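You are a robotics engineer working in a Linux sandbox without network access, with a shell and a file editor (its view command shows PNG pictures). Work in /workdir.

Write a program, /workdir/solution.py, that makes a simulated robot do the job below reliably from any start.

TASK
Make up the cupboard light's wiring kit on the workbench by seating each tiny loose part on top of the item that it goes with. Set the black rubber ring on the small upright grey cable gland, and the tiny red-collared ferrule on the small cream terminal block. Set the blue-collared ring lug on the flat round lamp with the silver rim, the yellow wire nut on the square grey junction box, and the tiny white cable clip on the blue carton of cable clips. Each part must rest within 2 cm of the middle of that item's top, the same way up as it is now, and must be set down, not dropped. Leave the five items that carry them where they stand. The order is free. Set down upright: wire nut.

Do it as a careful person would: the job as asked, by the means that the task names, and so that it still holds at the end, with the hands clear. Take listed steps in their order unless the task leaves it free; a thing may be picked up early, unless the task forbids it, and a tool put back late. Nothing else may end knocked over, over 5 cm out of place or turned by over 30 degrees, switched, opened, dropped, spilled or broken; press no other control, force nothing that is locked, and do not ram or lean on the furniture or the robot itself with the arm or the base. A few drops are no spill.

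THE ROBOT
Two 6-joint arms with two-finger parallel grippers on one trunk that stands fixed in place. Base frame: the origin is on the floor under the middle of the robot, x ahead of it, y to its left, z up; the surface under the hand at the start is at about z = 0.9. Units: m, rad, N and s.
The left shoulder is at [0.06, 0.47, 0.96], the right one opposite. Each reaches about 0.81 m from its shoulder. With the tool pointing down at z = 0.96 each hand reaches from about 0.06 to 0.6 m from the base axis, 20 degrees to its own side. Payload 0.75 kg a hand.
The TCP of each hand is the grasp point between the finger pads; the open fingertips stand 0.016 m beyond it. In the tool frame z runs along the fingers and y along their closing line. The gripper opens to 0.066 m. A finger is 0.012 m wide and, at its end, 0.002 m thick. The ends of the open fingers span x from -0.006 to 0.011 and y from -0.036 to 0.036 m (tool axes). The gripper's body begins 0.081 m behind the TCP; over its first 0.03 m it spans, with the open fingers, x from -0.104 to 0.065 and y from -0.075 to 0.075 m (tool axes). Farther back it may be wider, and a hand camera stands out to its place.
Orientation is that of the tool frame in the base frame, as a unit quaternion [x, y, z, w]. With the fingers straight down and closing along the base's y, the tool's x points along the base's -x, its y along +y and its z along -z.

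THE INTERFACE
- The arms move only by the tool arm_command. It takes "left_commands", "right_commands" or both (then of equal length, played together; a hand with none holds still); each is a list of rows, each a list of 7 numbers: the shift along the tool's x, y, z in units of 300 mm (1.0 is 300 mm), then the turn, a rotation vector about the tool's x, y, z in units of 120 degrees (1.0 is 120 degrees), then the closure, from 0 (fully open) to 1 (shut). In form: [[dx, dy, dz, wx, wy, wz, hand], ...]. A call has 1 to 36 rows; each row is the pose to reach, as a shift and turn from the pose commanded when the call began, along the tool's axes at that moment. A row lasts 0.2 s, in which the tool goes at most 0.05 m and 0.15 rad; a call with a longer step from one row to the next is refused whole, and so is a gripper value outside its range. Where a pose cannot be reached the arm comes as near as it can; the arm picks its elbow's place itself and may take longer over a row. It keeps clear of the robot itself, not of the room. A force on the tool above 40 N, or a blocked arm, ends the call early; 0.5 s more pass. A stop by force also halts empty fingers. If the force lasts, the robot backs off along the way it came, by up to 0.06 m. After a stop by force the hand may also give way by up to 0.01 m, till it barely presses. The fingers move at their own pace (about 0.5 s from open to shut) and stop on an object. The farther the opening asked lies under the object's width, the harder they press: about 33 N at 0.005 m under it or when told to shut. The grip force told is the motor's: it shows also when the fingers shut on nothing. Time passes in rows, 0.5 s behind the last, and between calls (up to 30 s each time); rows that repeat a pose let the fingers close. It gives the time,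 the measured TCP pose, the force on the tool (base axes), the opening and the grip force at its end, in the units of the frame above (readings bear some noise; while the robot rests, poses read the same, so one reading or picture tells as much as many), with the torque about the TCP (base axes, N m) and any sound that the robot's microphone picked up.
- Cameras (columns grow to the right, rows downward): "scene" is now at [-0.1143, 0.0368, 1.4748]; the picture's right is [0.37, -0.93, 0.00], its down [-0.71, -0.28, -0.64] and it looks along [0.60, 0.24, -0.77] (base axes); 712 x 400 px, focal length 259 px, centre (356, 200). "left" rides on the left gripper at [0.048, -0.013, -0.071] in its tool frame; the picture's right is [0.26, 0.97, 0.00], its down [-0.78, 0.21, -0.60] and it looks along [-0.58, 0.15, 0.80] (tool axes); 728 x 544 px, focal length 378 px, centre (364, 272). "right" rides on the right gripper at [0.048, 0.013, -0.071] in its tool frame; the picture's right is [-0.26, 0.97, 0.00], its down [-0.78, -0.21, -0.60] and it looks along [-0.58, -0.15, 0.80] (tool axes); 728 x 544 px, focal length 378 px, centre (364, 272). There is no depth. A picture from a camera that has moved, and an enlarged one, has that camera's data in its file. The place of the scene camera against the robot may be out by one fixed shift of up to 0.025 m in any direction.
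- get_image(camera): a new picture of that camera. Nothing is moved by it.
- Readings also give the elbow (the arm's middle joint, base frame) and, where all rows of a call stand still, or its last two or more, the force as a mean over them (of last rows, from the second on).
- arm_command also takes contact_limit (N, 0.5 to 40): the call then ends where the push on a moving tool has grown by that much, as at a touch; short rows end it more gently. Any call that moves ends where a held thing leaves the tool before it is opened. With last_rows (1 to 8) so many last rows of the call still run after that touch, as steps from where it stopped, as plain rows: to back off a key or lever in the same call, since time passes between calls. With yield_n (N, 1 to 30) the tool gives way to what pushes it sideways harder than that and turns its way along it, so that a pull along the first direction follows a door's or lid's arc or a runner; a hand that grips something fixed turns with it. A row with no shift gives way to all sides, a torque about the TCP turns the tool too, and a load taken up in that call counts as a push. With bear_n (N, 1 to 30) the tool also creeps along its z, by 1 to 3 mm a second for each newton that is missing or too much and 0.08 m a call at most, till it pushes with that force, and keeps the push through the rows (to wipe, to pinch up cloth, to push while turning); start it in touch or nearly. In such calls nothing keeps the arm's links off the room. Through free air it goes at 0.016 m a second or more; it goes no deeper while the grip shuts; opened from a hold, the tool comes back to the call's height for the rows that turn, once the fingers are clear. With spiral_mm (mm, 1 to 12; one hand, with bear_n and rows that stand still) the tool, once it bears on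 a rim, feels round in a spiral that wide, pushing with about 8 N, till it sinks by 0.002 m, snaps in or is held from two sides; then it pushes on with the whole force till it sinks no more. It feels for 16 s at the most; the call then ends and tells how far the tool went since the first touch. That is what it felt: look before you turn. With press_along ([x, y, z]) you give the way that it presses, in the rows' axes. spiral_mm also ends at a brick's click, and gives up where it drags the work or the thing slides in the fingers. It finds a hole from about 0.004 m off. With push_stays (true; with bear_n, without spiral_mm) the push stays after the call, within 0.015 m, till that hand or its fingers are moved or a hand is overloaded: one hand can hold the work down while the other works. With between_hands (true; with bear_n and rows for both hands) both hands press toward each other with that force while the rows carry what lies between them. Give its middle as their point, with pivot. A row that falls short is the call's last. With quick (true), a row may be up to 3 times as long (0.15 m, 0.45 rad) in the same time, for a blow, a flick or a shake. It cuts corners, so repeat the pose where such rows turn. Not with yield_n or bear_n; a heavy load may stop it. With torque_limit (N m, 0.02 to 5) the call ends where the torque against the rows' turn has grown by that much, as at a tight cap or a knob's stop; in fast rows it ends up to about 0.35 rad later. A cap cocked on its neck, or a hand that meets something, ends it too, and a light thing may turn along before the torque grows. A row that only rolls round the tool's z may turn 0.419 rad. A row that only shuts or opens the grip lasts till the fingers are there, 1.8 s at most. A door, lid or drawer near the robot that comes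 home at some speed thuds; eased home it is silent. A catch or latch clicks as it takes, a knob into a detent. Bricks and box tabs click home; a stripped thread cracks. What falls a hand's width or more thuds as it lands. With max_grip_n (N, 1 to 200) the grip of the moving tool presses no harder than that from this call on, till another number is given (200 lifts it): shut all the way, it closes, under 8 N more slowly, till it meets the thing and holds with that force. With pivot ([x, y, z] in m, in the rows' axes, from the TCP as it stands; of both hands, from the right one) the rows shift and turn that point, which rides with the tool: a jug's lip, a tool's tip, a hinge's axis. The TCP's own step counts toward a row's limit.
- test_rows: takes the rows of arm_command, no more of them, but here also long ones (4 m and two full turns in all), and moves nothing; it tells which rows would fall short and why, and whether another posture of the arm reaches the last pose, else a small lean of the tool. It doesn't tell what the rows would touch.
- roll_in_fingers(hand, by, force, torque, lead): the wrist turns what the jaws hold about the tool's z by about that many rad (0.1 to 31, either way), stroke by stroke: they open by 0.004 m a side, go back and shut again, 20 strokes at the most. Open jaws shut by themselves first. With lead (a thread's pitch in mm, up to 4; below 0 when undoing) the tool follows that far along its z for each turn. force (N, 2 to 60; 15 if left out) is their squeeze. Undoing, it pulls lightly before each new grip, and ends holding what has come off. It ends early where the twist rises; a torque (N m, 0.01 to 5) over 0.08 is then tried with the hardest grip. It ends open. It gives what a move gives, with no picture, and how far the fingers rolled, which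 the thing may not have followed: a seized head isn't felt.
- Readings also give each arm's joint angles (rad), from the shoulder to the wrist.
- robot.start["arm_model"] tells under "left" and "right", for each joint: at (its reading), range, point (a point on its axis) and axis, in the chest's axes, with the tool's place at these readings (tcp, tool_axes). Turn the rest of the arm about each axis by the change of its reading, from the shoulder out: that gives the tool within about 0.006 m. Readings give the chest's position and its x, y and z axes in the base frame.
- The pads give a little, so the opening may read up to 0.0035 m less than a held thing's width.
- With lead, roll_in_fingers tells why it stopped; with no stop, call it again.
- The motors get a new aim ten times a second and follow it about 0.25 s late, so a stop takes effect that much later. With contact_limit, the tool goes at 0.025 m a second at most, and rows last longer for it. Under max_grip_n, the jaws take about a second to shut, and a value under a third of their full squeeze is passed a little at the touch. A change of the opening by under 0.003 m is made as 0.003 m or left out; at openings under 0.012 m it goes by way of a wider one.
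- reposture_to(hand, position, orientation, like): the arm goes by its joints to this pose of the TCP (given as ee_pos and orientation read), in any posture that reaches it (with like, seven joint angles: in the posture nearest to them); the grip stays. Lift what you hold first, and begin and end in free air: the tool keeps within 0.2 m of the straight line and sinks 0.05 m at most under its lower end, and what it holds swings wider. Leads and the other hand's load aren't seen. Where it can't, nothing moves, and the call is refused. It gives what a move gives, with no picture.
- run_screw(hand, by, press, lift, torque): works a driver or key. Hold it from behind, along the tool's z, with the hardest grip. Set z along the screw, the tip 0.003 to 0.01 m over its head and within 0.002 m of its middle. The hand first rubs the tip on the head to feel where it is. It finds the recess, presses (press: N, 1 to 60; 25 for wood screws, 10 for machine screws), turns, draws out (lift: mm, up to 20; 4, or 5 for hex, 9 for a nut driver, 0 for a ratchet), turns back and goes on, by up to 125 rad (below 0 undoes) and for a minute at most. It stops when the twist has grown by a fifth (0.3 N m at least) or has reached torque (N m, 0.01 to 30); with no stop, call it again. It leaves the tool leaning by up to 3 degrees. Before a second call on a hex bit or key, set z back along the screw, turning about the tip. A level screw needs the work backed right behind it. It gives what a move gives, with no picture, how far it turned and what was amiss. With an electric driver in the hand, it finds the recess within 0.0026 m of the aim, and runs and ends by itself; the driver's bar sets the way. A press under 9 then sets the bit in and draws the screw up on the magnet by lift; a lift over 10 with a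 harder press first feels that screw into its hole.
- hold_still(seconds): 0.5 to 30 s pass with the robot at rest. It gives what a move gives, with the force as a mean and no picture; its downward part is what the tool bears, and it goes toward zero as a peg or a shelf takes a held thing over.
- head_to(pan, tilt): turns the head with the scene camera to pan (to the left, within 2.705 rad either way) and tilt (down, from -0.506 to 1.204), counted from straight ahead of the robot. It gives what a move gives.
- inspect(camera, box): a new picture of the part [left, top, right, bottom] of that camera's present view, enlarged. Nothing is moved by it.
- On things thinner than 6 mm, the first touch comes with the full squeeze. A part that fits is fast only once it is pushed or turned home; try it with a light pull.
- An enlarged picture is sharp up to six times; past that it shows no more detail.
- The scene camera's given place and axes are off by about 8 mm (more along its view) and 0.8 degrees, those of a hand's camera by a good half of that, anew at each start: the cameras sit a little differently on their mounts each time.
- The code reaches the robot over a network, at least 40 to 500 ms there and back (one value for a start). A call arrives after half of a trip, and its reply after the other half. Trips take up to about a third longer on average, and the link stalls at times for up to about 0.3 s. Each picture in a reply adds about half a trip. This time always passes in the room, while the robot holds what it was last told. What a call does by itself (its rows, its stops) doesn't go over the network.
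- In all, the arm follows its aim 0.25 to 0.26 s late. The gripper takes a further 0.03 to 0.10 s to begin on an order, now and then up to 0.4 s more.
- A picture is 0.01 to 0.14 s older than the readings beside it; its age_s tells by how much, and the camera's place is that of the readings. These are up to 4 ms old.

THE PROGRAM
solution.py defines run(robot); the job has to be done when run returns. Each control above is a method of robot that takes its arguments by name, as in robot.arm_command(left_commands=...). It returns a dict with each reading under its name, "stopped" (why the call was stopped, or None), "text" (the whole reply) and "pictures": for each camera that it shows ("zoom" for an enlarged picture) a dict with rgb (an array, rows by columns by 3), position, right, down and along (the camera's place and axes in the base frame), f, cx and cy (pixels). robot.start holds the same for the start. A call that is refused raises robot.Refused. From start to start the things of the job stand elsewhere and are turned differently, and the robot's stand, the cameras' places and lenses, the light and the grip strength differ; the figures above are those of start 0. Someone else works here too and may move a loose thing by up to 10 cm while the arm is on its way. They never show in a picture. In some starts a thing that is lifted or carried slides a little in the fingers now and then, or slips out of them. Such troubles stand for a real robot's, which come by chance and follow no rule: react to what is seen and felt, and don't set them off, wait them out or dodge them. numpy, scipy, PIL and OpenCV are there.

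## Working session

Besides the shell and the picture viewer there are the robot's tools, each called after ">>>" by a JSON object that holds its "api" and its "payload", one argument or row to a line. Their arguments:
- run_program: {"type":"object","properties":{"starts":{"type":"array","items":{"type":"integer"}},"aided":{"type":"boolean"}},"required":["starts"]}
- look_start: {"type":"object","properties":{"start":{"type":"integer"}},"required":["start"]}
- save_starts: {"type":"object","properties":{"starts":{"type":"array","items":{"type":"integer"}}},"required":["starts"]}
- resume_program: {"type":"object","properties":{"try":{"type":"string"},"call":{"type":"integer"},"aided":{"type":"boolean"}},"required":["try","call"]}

Start 0 reads:
t: 0.0
left_ee_pos: [0.2983, 0.1911, 1.1028]
left_orientation: [0.0, 1.0, 0.004, -0.003]
left_contact_force: [-0.1, -0.9, 0.9]
left_ft_torque: [0.07, 0.04, -0.02]
left_opening: 0.0659
left_finger_force: 0.0
left_joint angles: [0.862, 0.044, 0.0, 1.375, 0.002, 1.735, 0.862]
left_elbow: [0.1071, 0.415, 1.2572]
right_ee_pos: [0.3788, -0.6482, 1.0679]
right_orientation: [0.0, 1.0, 0.009, -0.017]
right_contact_force: [0.0, 0.0, -0.4]
right_ft_torque: [0.03, -0.04, -0.01]
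right_opening: 0.0659
right_finger_force: 0.0
right_joint angles: [-0.51, 0.044, 0.0, 1.492, 0.0, 1.644, -0.511]
right_elbow: [0.1241, -0.505, 1.257]
chest position: [-0.0001, 0.0001, 0.96]
chest axes: [[1.0, 0.0004, 0.0], [-0.0004, 1.0, 0.0], [0.0, 0.0, 1.0]]
head pan, tilt: [0.379, 0.873]
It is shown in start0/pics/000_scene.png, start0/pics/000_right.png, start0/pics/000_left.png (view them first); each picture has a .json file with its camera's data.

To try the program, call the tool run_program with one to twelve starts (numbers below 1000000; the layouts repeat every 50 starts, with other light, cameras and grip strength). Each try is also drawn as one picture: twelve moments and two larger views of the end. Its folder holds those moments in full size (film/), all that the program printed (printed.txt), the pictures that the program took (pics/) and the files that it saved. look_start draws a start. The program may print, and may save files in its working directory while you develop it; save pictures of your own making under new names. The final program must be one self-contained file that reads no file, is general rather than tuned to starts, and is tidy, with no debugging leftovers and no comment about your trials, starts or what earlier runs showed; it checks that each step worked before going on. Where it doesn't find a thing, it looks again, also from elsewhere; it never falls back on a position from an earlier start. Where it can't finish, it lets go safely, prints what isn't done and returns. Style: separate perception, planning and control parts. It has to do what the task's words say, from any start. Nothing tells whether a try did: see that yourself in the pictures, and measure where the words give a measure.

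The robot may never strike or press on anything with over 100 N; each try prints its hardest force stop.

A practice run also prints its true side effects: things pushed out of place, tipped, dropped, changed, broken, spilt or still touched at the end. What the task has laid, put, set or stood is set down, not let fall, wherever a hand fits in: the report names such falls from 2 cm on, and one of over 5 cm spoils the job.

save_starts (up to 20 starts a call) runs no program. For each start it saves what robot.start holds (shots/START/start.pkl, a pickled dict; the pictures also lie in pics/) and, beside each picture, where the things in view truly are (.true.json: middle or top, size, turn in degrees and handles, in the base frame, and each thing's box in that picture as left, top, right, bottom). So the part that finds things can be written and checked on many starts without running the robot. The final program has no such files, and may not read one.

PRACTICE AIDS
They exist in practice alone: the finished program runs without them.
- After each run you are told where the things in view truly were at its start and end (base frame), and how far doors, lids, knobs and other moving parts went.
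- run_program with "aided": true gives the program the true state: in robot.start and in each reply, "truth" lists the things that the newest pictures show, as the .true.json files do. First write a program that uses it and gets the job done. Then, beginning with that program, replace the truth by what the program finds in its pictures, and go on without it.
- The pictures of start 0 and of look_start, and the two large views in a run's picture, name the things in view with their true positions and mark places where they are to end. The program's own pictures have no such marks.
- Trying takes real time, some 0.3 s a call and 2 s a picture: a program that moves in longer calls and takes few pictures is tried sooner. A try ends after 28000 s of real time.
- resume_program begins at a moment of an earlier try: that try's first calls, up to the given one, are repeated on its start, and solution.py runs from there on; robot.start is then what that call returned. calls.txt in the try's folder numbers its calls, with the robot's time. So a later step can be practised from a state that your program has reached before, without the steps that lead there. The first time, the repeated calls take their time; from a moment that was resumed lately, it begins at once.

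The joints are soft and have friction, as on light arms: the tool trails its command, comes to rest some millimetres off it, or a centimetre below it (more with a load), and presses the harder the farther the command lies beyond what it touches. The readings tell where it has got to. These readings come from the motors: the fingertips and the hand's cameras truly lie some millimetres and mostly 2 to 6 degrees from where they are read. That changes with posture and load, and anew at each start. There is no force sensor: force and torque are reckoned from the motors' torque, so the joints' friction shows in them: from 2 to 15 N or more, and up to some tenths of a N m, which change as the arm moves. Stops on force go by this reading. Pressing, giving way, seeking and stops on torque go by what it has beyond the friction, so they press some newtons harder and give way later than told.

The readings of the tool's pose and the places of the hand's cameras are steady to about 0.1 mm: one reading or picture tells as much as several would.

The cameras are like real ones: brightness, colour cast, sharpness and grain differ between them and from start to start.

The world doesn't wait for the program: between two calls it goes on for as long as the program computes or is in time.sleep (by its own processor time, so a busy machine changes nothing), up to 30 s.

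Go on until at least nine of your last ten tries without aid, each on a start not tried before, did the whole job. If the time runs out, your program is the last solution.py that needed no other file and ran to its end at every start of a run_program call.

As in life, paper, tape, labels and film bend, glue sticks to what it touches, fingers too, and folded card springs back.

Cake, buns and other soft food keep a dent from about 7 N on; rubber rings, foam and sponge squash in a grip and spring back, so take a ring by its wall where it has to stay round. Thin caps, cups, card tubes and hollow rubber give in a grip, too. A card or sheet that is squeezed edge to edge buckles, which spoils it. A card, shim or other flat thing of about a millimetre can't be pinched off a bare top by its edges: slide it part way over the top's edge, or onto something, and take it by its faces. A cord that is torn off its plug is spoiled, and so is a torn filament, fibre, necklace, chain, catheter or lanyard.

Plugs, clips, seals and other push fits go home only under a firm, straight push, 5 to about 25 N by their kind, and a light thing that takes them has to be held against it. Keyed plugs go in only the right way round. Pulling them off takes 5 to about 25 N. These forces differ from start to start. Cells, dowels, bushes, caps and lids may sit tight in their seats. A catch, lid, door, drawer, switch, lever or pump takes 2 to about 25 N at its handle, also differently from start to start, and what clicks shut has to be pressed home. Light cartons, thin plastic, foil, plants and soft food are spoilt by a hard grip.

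```bash
cd /workdir; ls -laR . | head -50; cat start0/pics/*.json; nproc; free -g; python3 -V; pip list 2>/dev/null
```

```text
.:
total 16
drwxr-xr-x  4 agent agent 4096 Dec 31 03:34 .
drwxr-xr-x 22 root  root  4096 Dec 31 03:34 ..
drwxr-xr-x  2 agent agent 4096 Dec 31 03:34 pics
drwxr-xr-x  3 agent agent 4096 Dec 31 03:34 start0

./pics:
total 8
drwxr-xr-x 2 agent agent 4096 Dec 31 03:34 .
drwxr-xr-x 4 agent agent 4096 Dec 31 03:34 ..

./start0:
total 12
drwxr-xr-x 3 agent agent 4096 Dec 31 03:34 .
drwxr-xr-x 4 agent agent 4096 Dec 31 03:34 ..
drwxr-xr-x 2 agent agent 4096 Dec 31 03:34 pics

./start0/pics:
total 1516
drwxr-xr-x 2 agent agent   4096 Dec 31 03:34 .
drwxr-xr-x 3 agent agent   4096 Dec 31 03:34 ..
-rw-r--r-- 1 agent agent    194 Jan  1  1970 000_left.json
-rw-r--r-- 1 agent agent 528485 Jan  1  1970 000_left.png
-rw-r--r-- 1 agent agent    200 Jan  1  1970 000_right.json
-rw-r--r-- 1 agent agent 506207 Jan  1  1970 000_right.png
-rw-r--r-- 1 agent agent    199 Jan  1  1970 000_scene.json
-rw-r--r-- 1 agent agent 487427 Jan  1  1970 000_scene.png
{"position": [0.2508, 0.176, 1.1742], "right": [-0.2555, 0.9667, 0.0102], "down": [0.7805, 0.2, 0.5923], "along": [0.5705, 0.1593, -0.8057], "f": 378.5, "cx": 364.0, "cy": 272.0, "age_s": 0.073}{"position": [0.3329, -0.6377, 1.1397], "right": [0.2562, 0.9665, 0.0096], "down": [0.7949, -0.2164, 0.5669], "along": [0.5501, -0.1376, -0.8237], "f": 378.5, "cx": 364.0, "cy": 272.0, "age_s": 0.094}{"position": [-0.1143, 0.0368, 1.4748], "right": [0.3694, -0.9293, 0.0], "down": [-0.7123, -0.2831, -0.6422], "along": [0.5968, 0.2372, -0.7665], "f": 258.6, "cx": 356.0, "cy": 200.0, "age_s": 0.094}2
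               total        used        free      shared  buff/cache   available
Mem:               3           0           3           0           0           3
Swap:              0           0           0
Python 3.13.15
```

View /workdir/start0/pics/000_scene.png

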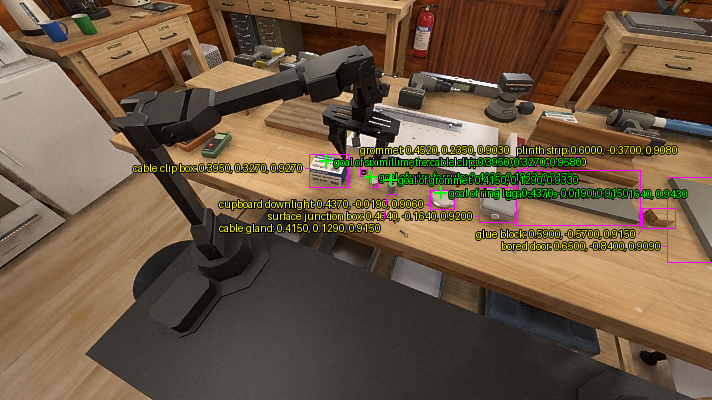

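View /workdir/start0/pics/000_right.png

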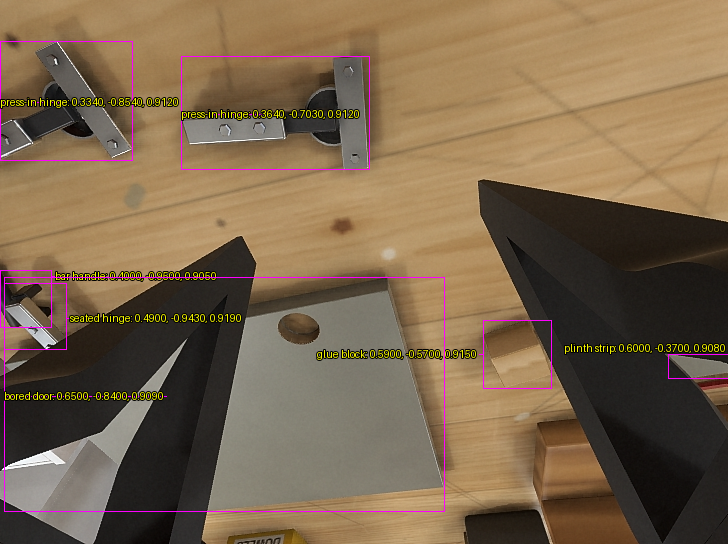

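View /workdir/start0/pics/000_left.png

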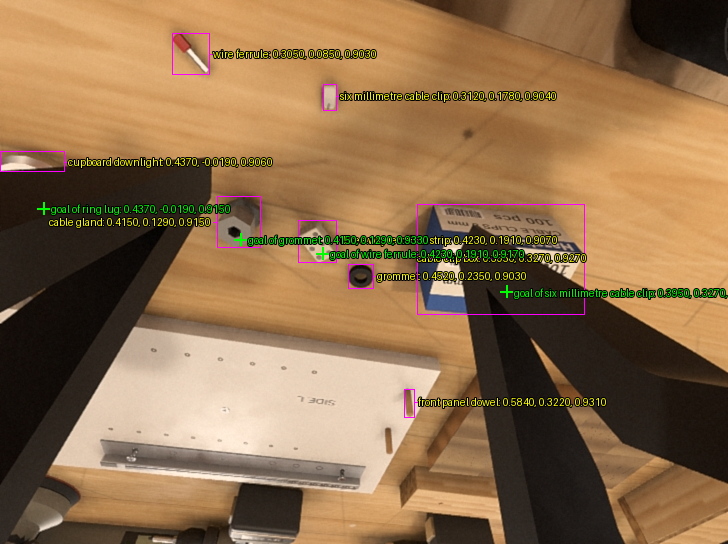

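>>> {"api": "save_starts", "payload": {
  "starts": [0,1,2,3,4,5,6,7,8,9,10,11,12,13,14,15,16,17,18,19]
}}

```text
shots/0: start.pkl, pics/000_scene.true.json, pics/000_right.true.json, pics/000_left.true.json
shots/1: start.pkl, pics/000_scene.true.json, pics/000_right.true.json, pics/000_left.true.json
shots/2: start.pkl, pics/000_scene.true.json, pics/000_right.true.json, pics/000_left.true.json
shots/3: start.pkl, pics/000_scene.true.json, pics/000_right.true.json, pics/000_left.true.json
shots/4: start.pkl, pics/000_scene.true.json, pics/000_right.true.json, pics/000_left.true.json
shots/5: start.pkl, pics/000_scene.true.json, pics/000_right.true.json, pics/000_left.true.json
shots/6: start.pkl, pics/000_scene.true.json, pics/000_right.true.json, pics/000_left.true.json
shots/7: start.pkl, pics/000_scene.true.json, pics/000_right.true.json, pics/000_left.true.json
shots/8: start.pkl, pics/000_scene.true.json, pics/000_right.true.json, pics/000_left.true.json
shots/9: start.pkl, pics/000_scene.true.json, pics/000_right.true.json, pics/000_left.true.json
shots/10: start.pkl, pics/000_scene.true.json, pics/000_right.true.json, pics/000_left.true.json
shots/11: start.pkl, pics/000_scene.true.json, pics/000_right.true.json, pics/000_left.true.json
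shots/12: start.pkl, pics/000_scene.true.json, pics/000_right.true.json, pics/000_left.true.json
shots/13: start.pkl, pics/000_scene.true.json, pics/000_right.true.json, pics/000_left.true.json
shots/14: start.pkl, pics/000_scene.true.json, pics/000_right.true.json, pics/000_left.true.json
shots/15: start.pkl, pics/000_scene.true.json, pics/000_right.true.json, pics/000_left.true.json
shots/16: start.pkl, pics/000_scene.true.json, pics/000_right.true.json, pics/000_left.true.json
shots/17: start.pkl, pics/000_scene.true.json, pics/000_right.true.json, pics/000_left.true.json
shots/18: start.pkl, pics/000_scene.true.json, pics/000_right.true.json, pics/000_left.true.json
shots/19: start.pkl, pics/000_scene.true.json, pics/000_right.true.json, pics/000_left.true.json
```

```bash
cd /workdir; mkdir -p dev; cat > dev/layouts.py <<'E'
import json,pickle,sys,glob,numpy as np
names=None
for s in sorted(int(x.split('/')[1]) for x in glob.glob('shots/*')):
    d=pickle.load(open(f'shots/{s}/start.pkl','rb'))
    th={}
    for c in ('scene','left','right'):
        for t in json.load(open(f'shots/{s}/pics/000_{c}.true.json'))['things']:
            th.setdefault((t['name'],tuple(t['centre'])),t)
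    print('==',s,'L',d['left_ee_pos'],'R',d['right_ee_pos'],d['head pan, tilt'],d['chest position'],[ (c,p['f']) for c,p in d['pictures'].items()])
    for (n,c),t in th.items():
        if any(k in n for k in ['junction','downl','ferr','termin','grom','gland','clip','lug','nut']):
            print('   %-28s'%n,c,t.get('size'),t.get('yaw'),t.get('tilt'),t.get('foot_top_z'))
E
python3 dev/layouts.py
```

```text
== 0 L [0.2983, 0.1911, 1.1028] R [0.3788, -0.6482, 1.0679] [0.379, 0.873] [-0.0001, 0.0001, 0.96] [('scene', 258.6), ('right', 378.5), ('left', 378.5)]
   surface junction box         (0.464, -0.164, 0.92) [0.08, 0.08, 0.04] -3.0 0 [0.9, 0.94]
   cupboard downlight           (0.437, -0.019, 0.906) [0.068, 0.068, 0.012] 91.0 0 [0.9, 0.912]
   wire ferrule                 (0.305, 0.085, 0.903) [0.009, 0.007, 0.006] 51.0 0 [0.9, 0.906]
   three way terminal strip     (0.423, 0.191, 0.907) [0.03, 0.018, 0.014] -136.0 0 [0.9, 0.914]
   grommet                      (0.452, 0.235, 0.903) [0.022, 0.021, 0.007] 10.0 0 [0.9, 0.907]
   cable gland                  (0.415, 0.129, 0.915) [0.029, 0.028, 0.03] -145.0 0 [0.9, 0.93]
   six millimetre cable clip    (0.312, 0.178, 0.904) [0.014, 0.008, 0.008] 9.0 0 [0.9, 0.908]
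   cable clip box               (0.395, 0.327, 0.927) [0.1, 0.065, 0.055] -82.0 0 [0.9, 0.955]
== 1 L [0.2966, 0.1941, 1.1195] R [0.2795, -0.0783, 1.0805] [0.035, 0.991] [0.0001, -0.0, 0.9601] [('scene', 248.9), ('right', 378.5), ('left', 378.5)]
   wire nut                     (0.353, -0.036, 0.911) [0.013, 0.013, 0.022] -71.0 0 [0.9, 0.922]
   surface junction box         (0.478, -0.27, 0.92) [0.08, 0.08, 0.04] 113.0 0 [0.9, 0.94]
   ring lug                     (0.343, -0.136, 0.903) [0.026, 0.011, 0.006] -12.0 0 [0.9, 0.906]
   cupboard downlight           (0.457, -0.028, 0.906) [0.068, 0.068, 0.012] -100.0 0 [0.9, 0.912]
   three way terminal strip     (0.368, 0.057, 0.907) [0.03, 0.018, 0.014] 142.0 0 [0.9, 0.914]
   grommet                      (0.273, 0.03, 0.903) [0.022, 0.021, 0.007] 29.0 0 [0.9, 0.907]
   cable gland                  (0.437, 0.144, 0.915) [0.029, 0.028, 0.03] 173.0 0 [0.9, 0.93]
   six millimetre cable clip    (0.293, 0.285, 0.904) [0.014, 0.008, 0.008] 164.0 0 [0.9, 0.908]
   cable clip box               (0.444, 0.37, 0.927) [0.1, 0.065, 0.055] 79.0 0 [0.9, 0.955]
== 2 L [0.3103, 0.1716, 1.0813] R [0.2755, -0.0901, 1.081] [0.197, 0.85] [-0.0001, -0.0001, 0.96] [('scene', 256.3), ('right', 378.5), ('left', 378.5)]
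   wire nut                     (0.362, -0.239, 0.911) [0.013, 0.013, 0.022] -151.0 0 [0.9, 0.922]
   surface junction box         (0.463, -0.233, 0.92) [0.08, 0.08, 0.04] 175.0 0 [0.9, 0.94]
   cupboard downlight           (0.528, -0.12, 0.906) [0.068, 0.068, 0.012] -83.0 0 [0.9, 0.912]
   wire ferrule                 (0.437, 0.07, 0.903) [0.009, 0.007, 0.006] 123.0 0 [0.9, 0.906]
   three way terminal strip     (0.527, 0.055, 0.907) [0.03, 0.018, 0.014] 45.0 0 [0.9, 0.914]
   grommet                      (0.535, 0.166, 0.903) [0.022, 0.021, 0.007] -72.0 0 [0.9, 0.907]
   cable gland                  (0.53, 0.227, 0.915) [0.029, 0.028, 0.03] -20.0 0 [0.9, 0.93]
   six millimetre cable clip    (0.462, 0.13, 0.904) [0.014, 0.008, 0.008] 79.0 0 [0.9, 0.908]
   cable clip box               (0.522, 0.414, 0.927) [0.1, 0.065, 0.055] 24.0 0 [0.9, 0.955]
== 3 L [0.2645, 0.1205, 1.114] R [0.2617, -0.1246, 1.1099] [0.084, 0.798] [0.0001, 0.0, 0.96] [('scene', 247.5), ('right', 378.5), ('left', 378.5)]
   surface junction box         (0.472, -0.214, 0.92) [0.08, 0.08, 0.04] 99.0 0 [0.9, 0.94]
   ring lug                     (0.385, -0.02, 0.903) [0.026, 0.011, 0.006] 120.0 0 [0.9, 0.906]
   cupboard downlight           (0.367, -0.091, 0.906) [0.068, 0.068, 0.012] 75.0 0 [0.9, 0.912]
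   wire ferrule                 (0.463, 0.011, 0.903) [0.009, 0.007, 0.006] -69.0 0 [0.9, 0.906]
   three way terminal strip     (0.383, 0.049, 0.907) [0.03, 0.018, 0.014] 127.0 0 [0.9, 0.914]
   grommet                      (0.311, 0.053, 0.903) [0.022, 0.021, 0.007] 56.0 0 [0.9, 0.907]
   cable gland                  (0.361, 0.104, 0.915) [0.029, 0.028, 0.03] -39.0 0 [0.9, 0.93]
   six millimetre cable clip    (0.282, 0.213, 0.904) [0.014, 0.008, 0.008] -134.0 0 [0.9, 0.908]
   cable clip box               (0.402, 0.314, 0.927) [0.1, 0.065, 0.055] 75.0 0 [0.9, 0.955]
== 4 L [0.2636, 0.1222, 1.1153] R [0.2745, -0.0937, 1.0812] [-0.007, 0.902] [0.0, -0.0002, 0.9599] [('scene', 253.7), ('right', 378.5), ('left', 378.5)]
   surface junction box         (0.447, -0.254, 0.92) [0.08, 0.08, 0.04] 12.0 0 [0.9, 0.94]
   ring lug                     (0.379, -0.12, 0.903) [0.026, 0.011, 0.006] 43.0 0 [0.9, 0.906]
   cupboard downlight           (0.487, -0.097, 0.906) [0.068, 0.068, 0.012] -165.0 0 [0.9, 0.912]
   wire ferrule                 (0.302, 0.049, 0.903) [0.009, 0.007, 0.006] 84.0 0 [0.9, 0.906]
   three way terminal strip     (0.394, 0.064, 0.907) [0.03, 0.018, 0.014] -5.0 0 [0.9, 0.914]
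   grommet                      (0.398, 0.17, 0.903) [0.022, 0.021, 0.007] -94.0 0 [0.9, 0.907]
   cable gland                  (0.448, 0.178, 0.915) [0.029, 0.028, 0.03] -89.0 0 [0.9, 0.93]
   six millimetre cable clip    (0.3, 0.135, 0.904) [0.014, 0.008, 0.008] -108.0 0 [0.9, 0.908]
   cable clip box               (0.456, 0.353, 0.927) [0.1, 0.065, 0.055] -19.0 0 [0.9, 0.955]
== 5 L [0.2632, 0.1229, 1.1256] R [0.2805, -0.0739, 1.08] [0.255, 0.974] [0.0, -0.0002, 0.96] [('scene', 272.4), ('right', 378.5), ('left', 378.5)]
   wire nut                     (0.309, -0.233, 0.911) [0.013, 0.013, 0.022] -161.0 0 [0.9, 0.922]
   surface junction box         (0.453, -0.221, 0.92) [0.08, 0.08, 0.04] 115.0 0 [0.9, 0.94]
   ring lug                     (0.372, -0.202, 0.903) [0.026, 0.011, 0.006] -50.0 0 [0.9, 0.906]
   cupboard downlight           (0.446, -0.08, 0.906) [0.068, 0.068, 0.012] -124.0 0 [0.9, 0.912]
   wire ferrule                 (0.271, 0.048, 0.903) [0.009, 0.007, 0.006] 180.0 0 [0.9, 0.906]
   three way terminal strip     (0.364, 0.071, 0.907) [0.03, 0.018, 0.014] 35.0 0 [0.9, 0.914]
   grommet                      (0.295, 0.146, 0.903) [0.022, 0.021, 0.007] 167.0 0 [0.9, 0.907]
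   cable gland                  (0.433, 0.099, 0.915) [0.029, 0.028, 0.03] -174.0 0 [0.9, 0.93]
   six millimetre cable clip    (0.31, 0.3, 0.904) [0.014, 0.008, 0.008] 63.0 0 [0.9, 0.908]
   cable clip box               (0.439, 0.261, 0.927) [0.1, 0.065, 0.055] -131.0 0 [0.9, 0.955]
== 6 L [0.2911, 0.202, 1.1138] R [0.2896, -0.0208, 1.0797] [0.297, 0.658] [0.0, -0.0, 0.96] [('scene', 332.5), ('right', 378.5), ('left', 378.5)]
   wire nut                     (0.361, -0.119, 0.911) [0.013, 0.013, 0.022] -21.0 0 [0.9, 0.922]
   surface junction box         (0.513, -0.116, 0.92) [0.08, 0.08, 0.04] 70.0 0 [0.9, 0.94]
   ring lug                     (0.377, 0.107, 0.903) [0.026, 0.011, 0.006] 136.0 0 [0.9, 0.906]
   cupboard downlight           (0.487, 0.034, 0.906) [0.068, 0.068, 0.012] 84.0 0 [0.9, 0.912]
   wire ferrule                 (0.421, 0.045, 0.903) [0.009, 0.007, 0.006] -24.0 0 [0.9, 0.906]
   three way terminal strip     (0.503, 0.098, 0.907) [0.03, 0.018, 0.014] -176.0 0 [0.9, 0.914]
   grommet                      (0.355, 0.241, 0.903) [0.022, 0.021, 0.007] -65.0 0 [0.9, 0.907]
   cable gland                  (0.527, 0.284, 0.915) [0.029, 0.028, 0.03] -64.0 0 [0.9, 0.93]
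   six millimetre cable clip    (0.389, 0.393, 0.904) [0.014, 0.008, 0.008] 6.0 0 [0.9, 0.908]
   cable clip box               (0.513, 0.364, 0.927) [0.1, 0.065, 0.055] 160.0 0 [0.9, 0.955]
== 7 L [0.2662, 0.1165, 1.0816] R [0.2702, -0.1051, 1.1172] [0.269, 0.92] [-0.0, -0.0002, 0.96] [('scene', 241.9), ('right', 378.5), ('left', 378.5)]
   wire nut                     (0.309, -0.2, 0.911) [0.013, 0.013, 0.022] -16.0 0 [0.9, 0.922]
   surface junction box         (0.427, -0.18, 0.92) [0.08, 0.08, 0.04] -162.0 0 [0.9, 0.94]
   ring lug                     (0.337, -0.139, 0.903) [0.026, 0.011, 0.006] 178.0 0 [0.9, 0.906]
   cupboard downlight           (0.369, -0.034, 0.906) [0.068, 0.068, 0.012] -69.0 0 [0.9, 0.912]
   wire ferrule                 (0.466, -0.059, 0.903) [0.009, 0.007, 0.006] 19.0 0 [0.9, 0.906]
   three way terminal strip     (0.395, 0.065, 0.907) [0.03, 0.018, 0.014] -152.0 0 [0.9, 0.914]
   grommet                      (0.314, 0.175, 0.903) [0.022, 0.021, 0.007] -161.0 0 [0.9, 0.907]
   cable gland                  (0.48, 0.07, 0.915) [0.029, 0.028, 0.03] 168.0 0 [0.9, 0.93]
   six millimetre cable clip    (0.272, 0.215, 0.904) [0.014, 0.008, 0.008] -166.0 0 [0.9, 0.908]
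   cable clip box               (0.438, 0.248, 0.927) [0.1, 0.065, 0.055] -89.0 0 [0.9, 0.955]
== 8 L [0.2653, 0.1164, 1.0814] R [0.2786, -0.082, 1.1149] [-0.141, 0.712] [0.0001, -0.0001, 0.9601] [('scene', 265.8), ('right', 378.5), ('left', 378.5)]
   surface junction box         (0.48, -0.239, 0.92) [0.08, 0.08, 0.04] -1.0 0 [0.9, 0.94]
   ring lug                     (0.431, -0.167, 0.903) [0.026, 0.011, 0.006] 133.0 0 [0.9, 0.906]
   cupboard downlight           (0.515, -0.04, 0.906) [0.068, 0.068, 0.012] 100.0 0 [0.9, 0.912]
   wire ferrule                 (0.359, -0.031, 0.903) [0.009, 0.007, 0.006] 93.0 0 [0.9, 0.906]
   three way terminal strip     (0.561, 0.146, 0.907) [0.03, 0.018, 0.014] 92.0 0 [0.9, 0.914]
   grommet                      (0.323, 0.13, 0.903) [0.022, 0.021, 0.007] -11.0 0 [0.9, 0.907]
   cable gland                  (0.498, 0.101, 0.915) [0.029, 0.028, 0.03] 70.0 0 [0.9, 0.93]
   cable clip box               (0.521, 0.27, 0.927) [0.1, 0.065, 0.055] -56.0 0 [0.9, 0.955]
== 9 L [0.3062, 0.1791, 1.1183] R [0.2739, -0.0958, 1.0805] [0.099, 0.754] [0.0, 0.0001, 0.9601] [('scene', 302.3), ('right', 378.5), ('left', 378.5)]
   wire nut                     (0.322, -0.218, 0.911) [0.013, 0.013, 0.022] 90.0 0 [0.9, 0.922]
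   surface junction box         (0.478, -0.298, 0.92) [0.08, 0.08, 0.04] 13.0 0 [0.9, 0.94]
   ring lug                     (0.362, 0.01, 0.903) [0.026, 0.011, 0.006] -6.0 0 [0.9, 0.906]
   cupboard downlight           (0.488, -0.086, 0.906) [0.068, 0.068, 0.012] 92.0 0 [0.9, 0.912]
   wire ferrule                 (0.339, 0.112, 0.903) [0.009, 0.007, 0.006] 89.0 0 [0.9, 0.906]
   three way terminal strip     (0.492, 0.092, 0.907) [0.03, 0.018, 0.014] -98.0 0 [0.9, 0.914]
   grommet                      (0.274, 0.109, 0.903) [0.022, 0.021, 0.007] -173.0 0 [0.9, 0.907]
   cable gland                  (0.438, 0.04, 0.915) [0.029, 0.028, 0.03] -81.0 0 [0.9, 0.93]
   six millimetre cable clip    (0.363, 0.172, 0.904) [0.014, 0.008, 0.008] -92.0 0 [0.9, 0.908]
   cable clip box               (0.415, 0.329, 0.927) [0.1, 0.065, 0.055] -32.0 0 [0.9, 0.955]
== 10 L [0.2804, 0.0752, 1.1068] R [0.2623, -0.1246, 1.1091] [-0.033, 0.714] [0.0001, -0.0, 0.96] [('scene', 297.5), ('right', 378.5), ('left', 378.5)]
   wire nut                     (0.4, -0.352, 0.911) [0.013, 0.013, 0.022] 157.0 0 [0.9, 0.922]
   surface junction box         (0.425, -0.28, 0.92) [0.08, 0.08, 0.04] 170.0 0 [0.9, 0.94]
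   ring lug                     (0.428, -0.188, 0.903) [0.026, 0.011, 0.006] 131.0 0 [0.9, 0.906]
   cupboard downlight           (0.445, -0.111, 0.906) [0.068, 0.068, 0.012] 177.0 0 [0.9, 0.912]
   wire ferrule                 (0.371, -0.098, 0.903) [0.009, 0.007, 0.006] 179.0 0 [0.9, 0.906]
   three way terminal strip     (0.564, 0.081, 0.907) [0.03, 0.018, 0.014] 102.0 0 [0.9, 0.914]
   grommet                      (0.487, 0.167, 0.903) [0.022, 0.021, 0.007] 44.0 0 [0.9, 0.907]
   cable gland                  (0.52, 0.033, 0.915) [0.029, 0.028, 0.03] -173.0 0 [0.9, 0.93]
   six millimetre cable clip    (0.441, 0.189, 0.904) [0.014, 0.008, 0.008] -135.0 0 [0.9, 0.908]
   cable clip box               (0.495, 0.284, 0.927) [0.1, 0.065, 0.055] -52.0 0 [0.9, 0.955]
== 11 L [0.2612, 0.127, 1.1241] R [0.2742, -0.0949, 1.0809] [0.051, 0.7] [-0.0002, 0.0, 0.9601] [('scene', 264.6), ('right', 378.5), ('left', 378.5)]
   wire nut                     (0.355, -0.183, 0.911) [0.013, 0.013, 0.022] 132.0 0 [0.9, 0.922]
   surface junction box         (0.528, -0.255, 0.92) [0.08, 0.08, 0.04] 74.0 0 [0.9, 0.94]
   ring lug                     (0.432, -0.217, 0.903) [0.026, 0.011, 0.006] 83.0 0 [0.9, 0.906]
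   cupboard downlight           (0.432, -0.12, 0.906) [0.068, 0.068, 0.012] -109.0 0 [0.9, 0.912]
   wire ferrule                 (0.335, 0.012, 0.903) [0.009, 0.007, 0.006] -72.0 0 [0.9, 0.906]
   three way terminal strip     (0.527, 0.052, 0.907) [0.03, 0.018, 0.014] 165.0 0 [0.9, 0.914]
   grommet                      (0.356, 0.076, 0.903) [0.022, 0.021, 0.007] -98.0 0 [0.9, 0.907]
   cable gland                  (0.531, 0.004, 0.915) [0.029, 0.028, 0.03] -101.0 0 [0.9, 0.93]
   six millimetre cable clip    (0.45, 0.213, 0.904) [0.014, 0.008, 0.008] -124.0 0 [0.9, 0.908]
   cable clip box               (0.481, 0.315, 0.927) [0.1, 0.065, 0.055] -137.0 0 [0.9, 0.955]
== 12 L [0.2983, 0.1922, 1.1402] R [0.2731, -0.0975, 1.0811] [0.253, 0.782] [-0.0002, 0.0001, 0.96] [('scene', 298.5), ('right', 378.5), ('left', 378.5)]
   wire nut                     (0.383, -0.259, 0.911) [0.013, 0.013, 0.022] 132.0 0 [0.9, 0.922]
   surface junction box         (0.382, -0.15, 0.92) [0.08, 0.08, 0.04] -8.0 0 [0.9, 0.94]
   ring lug                     (0.341, -0.036, 0.903) [0.026, 0.011, 0.006] 174.0 0 [0.9, 0.906]
   cupboard downlight           (0.427, -0.053, 0.906) [0.068, 0.068, 0.012] -99.0 0 [0.9, 0.912]
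   wire ferrule                 (0.508, 0.006, 0.903) [0.009, 0.007, 0.006] -138.0 0 [0.9, 0.906]
   three way terminal strip     (0.442, 0.16, 0.907) [0.03, 0.018, 0.014] -168.0 0 [0.9, 0.914]
   grommet                      (0.373, 0.036, 0.903) [0.022, 0.021, 0.007] 175.0 0 [0.9, 0.907]
   cable gland                  (0.457, 0.095, 0.915) [0.029, 0.028, 0.03] 84.0 0 [0.9, 0.93]
   six millimetre cable clip    (0.384, 0.26, 0.904) [0.014, 0.008, 0.008] 140.0 0 [0.9, 0.908]
   cable clip box               (0.409, 0.36, 0.927) [0.1, 0.065, 0.055] 12.0 0 [0.9, 0.955]
== 13 L [0.3099, 0.1712, 1.0816] R [0.2792, -0.0794, 1.1112] [0.047, 0.775] [0.0, 0.0001, 0.9601] [('scene', 308.7), ('right', 378.5), ('left', 378.5)]
   wire nut                     (0.443, -0.254, 0.911) [0.013, 0.013, 0.022] 30.0 0 [0.9, 0.922]
   surface junction box         (0.482, -0.183, 0.92) [0.08, 0.08, 0.04] -168.0 0 [0.9, 0.94]
   ring lug                     (0.323, -0.055, 0.903) [0.026, 0.011, 0.006] -105.0 0 [0.9, 0.906]
   cupboard downlight           (0.462, -0.078, 0.906) [0.068, 0.068, 0.012] -74.0 0 [0.9, 0.912]
   wire ferrule                 (0.357, 0.046, 0.903) [0.009, 0.007, 0.006] -15.0 0 [0.9, 0.906]
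   three way terminal strip     (0.481, 0.052, 0.907) [0.03, 0.018, 0.014] 40.0 0 [0.9, 0.914]
   grommet                      (0.397, 0.156, 0.903) [0.022, 0.021, 0.007] -52.0 0 [0.9, 0.907]
   cable gland                  (0.431, 0.083, 0.915) [0.029, 0.028, 0.03] 65.0 0 [0.9, 0.93]
   six millimetre cable clip    (0.462, 0.142, 0.904) [0.014, 0.008, 0.008] -7.0 0 [0.9, 0.908]
   cable clip box               (0.501, 0.243, 0.927) [0.1, 0.065, 0.055] 86.0 0 [0.9, 0.955]
== 14 L [0.2688, 0.1087, 1.081] R [0.3165, -0.1598, 1.0821] [0.166, 1.005] [-0.0001, -0.0001, 0.9599] [('scene', 250.7), ('right', 378.5), ('left', 378.5)]
   wire nut                     (0.393, -0.301, 0.911) [0.013, 0.013, 0.022] 150.0 0 [0.9, 0.922]
   surface junction box         (0.464, -0.29, 0.92) [0.08, 0.08, 0.04] -11.0 0 [0.9, 0.94]
   ring lug                     (0.363, -0.103, 0.903) [0.026, 0.011, 0.006] -140.0 0 [0.9, 0.906]
   cupboard downlight           (0.449, -0.036, 0.906) [0.068, 0.068, 0.012] -154.0 0 [0.9, 0.912]
   wire ferrule                 (0.413, 0.15, 0.903) [0.009, 0.007, 0.006] 177.0 0 [0.9, 0.906]
   three way terminal strip     (0.352, 0.053, 0.907) [0.03, 0.018, 0.014] -158.0 0 [0.9, 0.914]
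   grommet                      (0.459, 0.048, 0.903) [0.022, 0.021, 0.007] 176.0 0 [0.9, 0.907]
   cable gland                  (0.406, 0.096, 0.915) [0.029, 0.028, 0.03] -147.0 0 [0.9, 0.93]
   six millimetre cable clip    (0.368, 0.148, 0.904) [0.014, 0.008, 0.008] -153.0 0 [0.9, 0.908]
   cable clip box               (0.421, 0.267, 0.927) [0.1, 0.065, 0.055] 20.0 0 [0.9, 0.955]
== 15 L [0.258, 0.1326, 1.1105] R [0.3554, -0.6842, 1.0677] [-0.003, 0.73] [0.0001, 0.0, 0.9599] [('scene', 325.2), ('right', 378.5), ('left', 378.5)]
   wire nut                     (0.417, -0.214, 0.911) [0.013, 0.013, 0.022] -75.0 0 [0.9, 0.922]
   surface junction box         (0.48, -0.18, 0.92) [0.08, 0.08, 0.04] 90.0 0 [0.9, 0.94]
   ring lug                     (0.335, 0.044, 0.903) [0.026, 0.011, 0.006] -177.0 0 [0.9, 0.906]
   cupboard downlight           (0.471, -0.081, 0.906) [0.068, 0.068, 0.012] -172.0 0 [0.9, 0.912]
   wire ferrule                 (0.432, 0.099, 0.903) [0.009, 0.007, 0.006] 80.0 0 [0.9, 0.906]
   three way terminal strip     (0.487, 0.007, 0.907) [0.03, 0.018, 0.014] 60.0 0 [0.9, 0.914]
   grommet                      (0.363, 0.173, 0.903) [0.022, 0.021, 0.007] 134.0 0 [0.9, 0.907]
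   cable gland                  (0.512, 0.217, 0.915) [0.029, 0.028, 0.03] -174.0 0 [0.9, 0.93]
   six millimetre cable clip    (0.465, 0.146, 0.904) [0.014, 0.008, 0.008] -24.0 0 [0.9, 0.908]
   cable clip box               (0.427, 0.315, 0.927) [0.1, 0.065, 0.055] 64.0 0 [0.9, 0.955]
== 16 L [0.2722, 0.1021, 1.117] R [0.3282, -0.7172, 1.068] [0.194, 0.965] [0.0001, 0.0001, 0.96] [('scene', 294.6), ('right', 378.5), ('left', 378.5)]
   wire nut                     (0.426, -0.086, 0.911) [0.013, 0.013, 0.022] -178.0 0 [0.9, 0.922]
   surface junction box         (0.521, -0.263, 0.92) [0.08, 0.08, 0.04] 7.0 0 [0.9, 0.94]
   cupboard downlight           (0.525, -0.125, 0.906) [0.068, 0.068, 0.012] 3.0 0 [0.9, 0.912]
   wire ferrule                 (0.329, -0.057, 0.903) [0.009, 0.007, 0.006] -154.0 0 [0.9, 0.906]
   three way terminal strip     (0.483, -0.006, 0.907) [0.03, 0.018, 0.014] 136.0 0 [0.9, 0.914]
   grommet                      (0.414, 0.092, 0.903) [0.022, 0.021, 0.007] 90.0 0 [0.9, 0.907]
   cable gland                  (0.495, 0.064, 0.915) [0.029, 0.028, 0.03] 102.0 0 [0.9, 0.93]
   six millimetre cable clip    (0.338, 0.148, 0.904) [0.014, 0.008, 0.008] -42.0 0 [0.9, 0.908]
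   cable clip box               (0.461, 0.266, 0.927) [0.1, 0.065, 0.055] 20.0 0 [0.9, 0.955]
== 17 L [0.276, 0.223, 1.1366] R [0.2886, -0.0319, 1.0802] [0.194, 0.756] [-0.0001, 0.0001, 0.9602] [('scene', 304.7), ('right', 378.5), ('left', 378.5)]
   wire nut                     (0.332, -0.165, 0.911) [0.013, 0.013, 0.022] 30.0 0 [0.9, 0.922]
   surface junction box         (0.425, -0.22, 0.92) [0.08, 0.08, 0.04] 91.0 0 [0.9, 0.94]
   ring lug                     (0.413, -0.111, 0.903) [0.026, 0.011, 0.006] 136.0 0 [0.9, 0.906]
   cupboard downlight           (0.48, -0.103, 0.906) [0.068, 0.068, 0.012] -7.0 0 [0.9, 0.912]
   three way terminal strip     (0.43, 0.125, 0.907) [0.03, 0.018, 0.014] -136.0 0 [0.9, 0.914]
   grommet                      (0.344, 0.215, 0.903) [0.022, 0.021, 0.007] 151.0 0 [0.9, 0.907]
   cable gland                  (0.481, 0.182, 0.915) [0.029, 0.028, 0.03] 20.0 0 [0.9, 0.93]
   six millimetre cable clip    (0.463, 0.265, 0.904) [0.014, 0.008, 0.008] -80.0 0 [0.9, 0.908]
   cable clip box               (0.447, 0.399, 0.927) [0.1, 0.065, 0.055] 18.0 0 [0.9, 0.955]
== 18 L [0.2632, 0.1228, 1.1227] R [0.2771, -0.0858, 1.0804] [0.105, 0.695] [-0.0002, -0.0, 0.9602] [('scene', 244.8), ('right', 378.5), ('left', 378.5)]
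   wire nut                     (0.338, -0.148, 0.911) [0.013, 0.013, 0.022] -65.0 0 [0.9, 0.922]
   surface junction box         (0.452, -0.19, 0.92) [0.08, 0.08, 0.04] 100.0 0 [0.9, 0.94]
   ring lug                     (0.311, 0.058, 0.903) [0.026, 0.011, 0.006] 165.0 0 [0.9, 0.906]
   cupboard downlight           (0.421, -0.086, 0.906) [0.068, 0.068, 0.012] -23.0 0 [0.9, 0.912]
   three way terminal strip     (0.472, 0.005, 0.907) [0.03, 0.018, 0.014] -40.0 0 [0.9, 0.914]
   grommet                      (0.461, 0.194, 0.903) [0.022, 0.021, 0.007] 14.0 0 [0.9, 0.907]
   cable gland                  (0.441, 0.101, 0.915) [0.029, 0.028, 0.03] -119.0 0 [0.9, 0.93]
   six millimetre cable clip    (0.416, 0.178, 0.904) [0.014, 0.008, 0.008] 173.0 0 [0.9, 0.908]
   cable clip box               (0.43, 0.289, 0.927) [0.1, 0.065, 0.055] -151.0 0 [0.9, 0.955]
== 19 L [0.3389, 0.2462, 1.082] R [0.2752, -0.0921, 1.0807] [-0.087, 0.84] [0.0001, -0.0, 0.9602] [('scene', 276.1), ('right', 378.5), ('left', 378.5)]
   surface junction box         (0.473, -0.197, 0.92) [0.08, 0.08, 0.04] -161.0 0 [0.9, 0.94]
   ring lug                     (0.348, -0.141, 0.903) [0.026, 0.011, 0.006] -172.0 0 [0.9, 0.906]
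   cupboard downlight           (0.452, -0.011, 0.906) [0.068, 0.068, 0.012] -50.0 0 [0.9, 0.912]
   wire ferrule                 (0.343, 0.127, 0.903) [0.009, 0.007, 0.006] 53.0 0 [0.9, 0.906]
   three way terminal strip     (0.445, 0.215, 0.907) [0.03, 0.018, 0.014] 33.0 0 [0.9, 0.914]
   grommet                      (0.359, 0.164, 0.903) [0.022, 0.021, 0.007] 5.0 0 [0.9, 0.907]
   cable gland                  (0.41, 0.087, 0.915) [0.029, 0.028, 0.03] -114.0 0 [0.9, 0.93]
   six millimetre cable clip    (0.428, 0.36, 0.904) [0.014, 0.008, 0.008] -103.0 0 [0.9, 0.908]
   cable clip box               (0.361, 0.315, 0.927) [0.1, 0.065, 0.055] -69.0 0 [0.9, 0.955]
```

```bash
cd /workdir; cat > dev/mont.py <<'E'
import sys,cv2,numpy as np
def mont(ims,cols,w=None):
    if w: ims=[cv2.resize(i,(w,int(i.shape[0]*w/i.shape[1])),interpolation=cv2.INTER_AREA if w<i.shape[1] else cv2.INTER_CUBIC) for i in ims]
    H=max(i.shape[0] for i in ims);W=max(i.shape[1] for i in ims)
    rows=(len(ims)+cols-1)//cols
    o=np.zeros((rows*H,cols*W,3),np.uint8)
    for k,i in enumerate(ims):
        o[k//cols*H:k//cols*H+i.shape[0],k%cols*W:k%cols*W+i.shape[1]]=i
    return o
if __name__=='__main__':
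    out,cols,w=sys.argv[1],int(sys.argv[2]),int(sys.argv[3])
    cv2.imwrite(out,mont([cv2.imread(f) for f in sys.argv[4:]],cols,w or None))
E
python3 dev/mont.py /tmp/m1.png 2 0 shots/{0,1,2,3,4,5}/pics/000_scene.png;python3 dev/mont.py /tmp/m2.png 2 0 shots/{1,2,3,4}/pics/000_left.png
```

```text
(no output)
```

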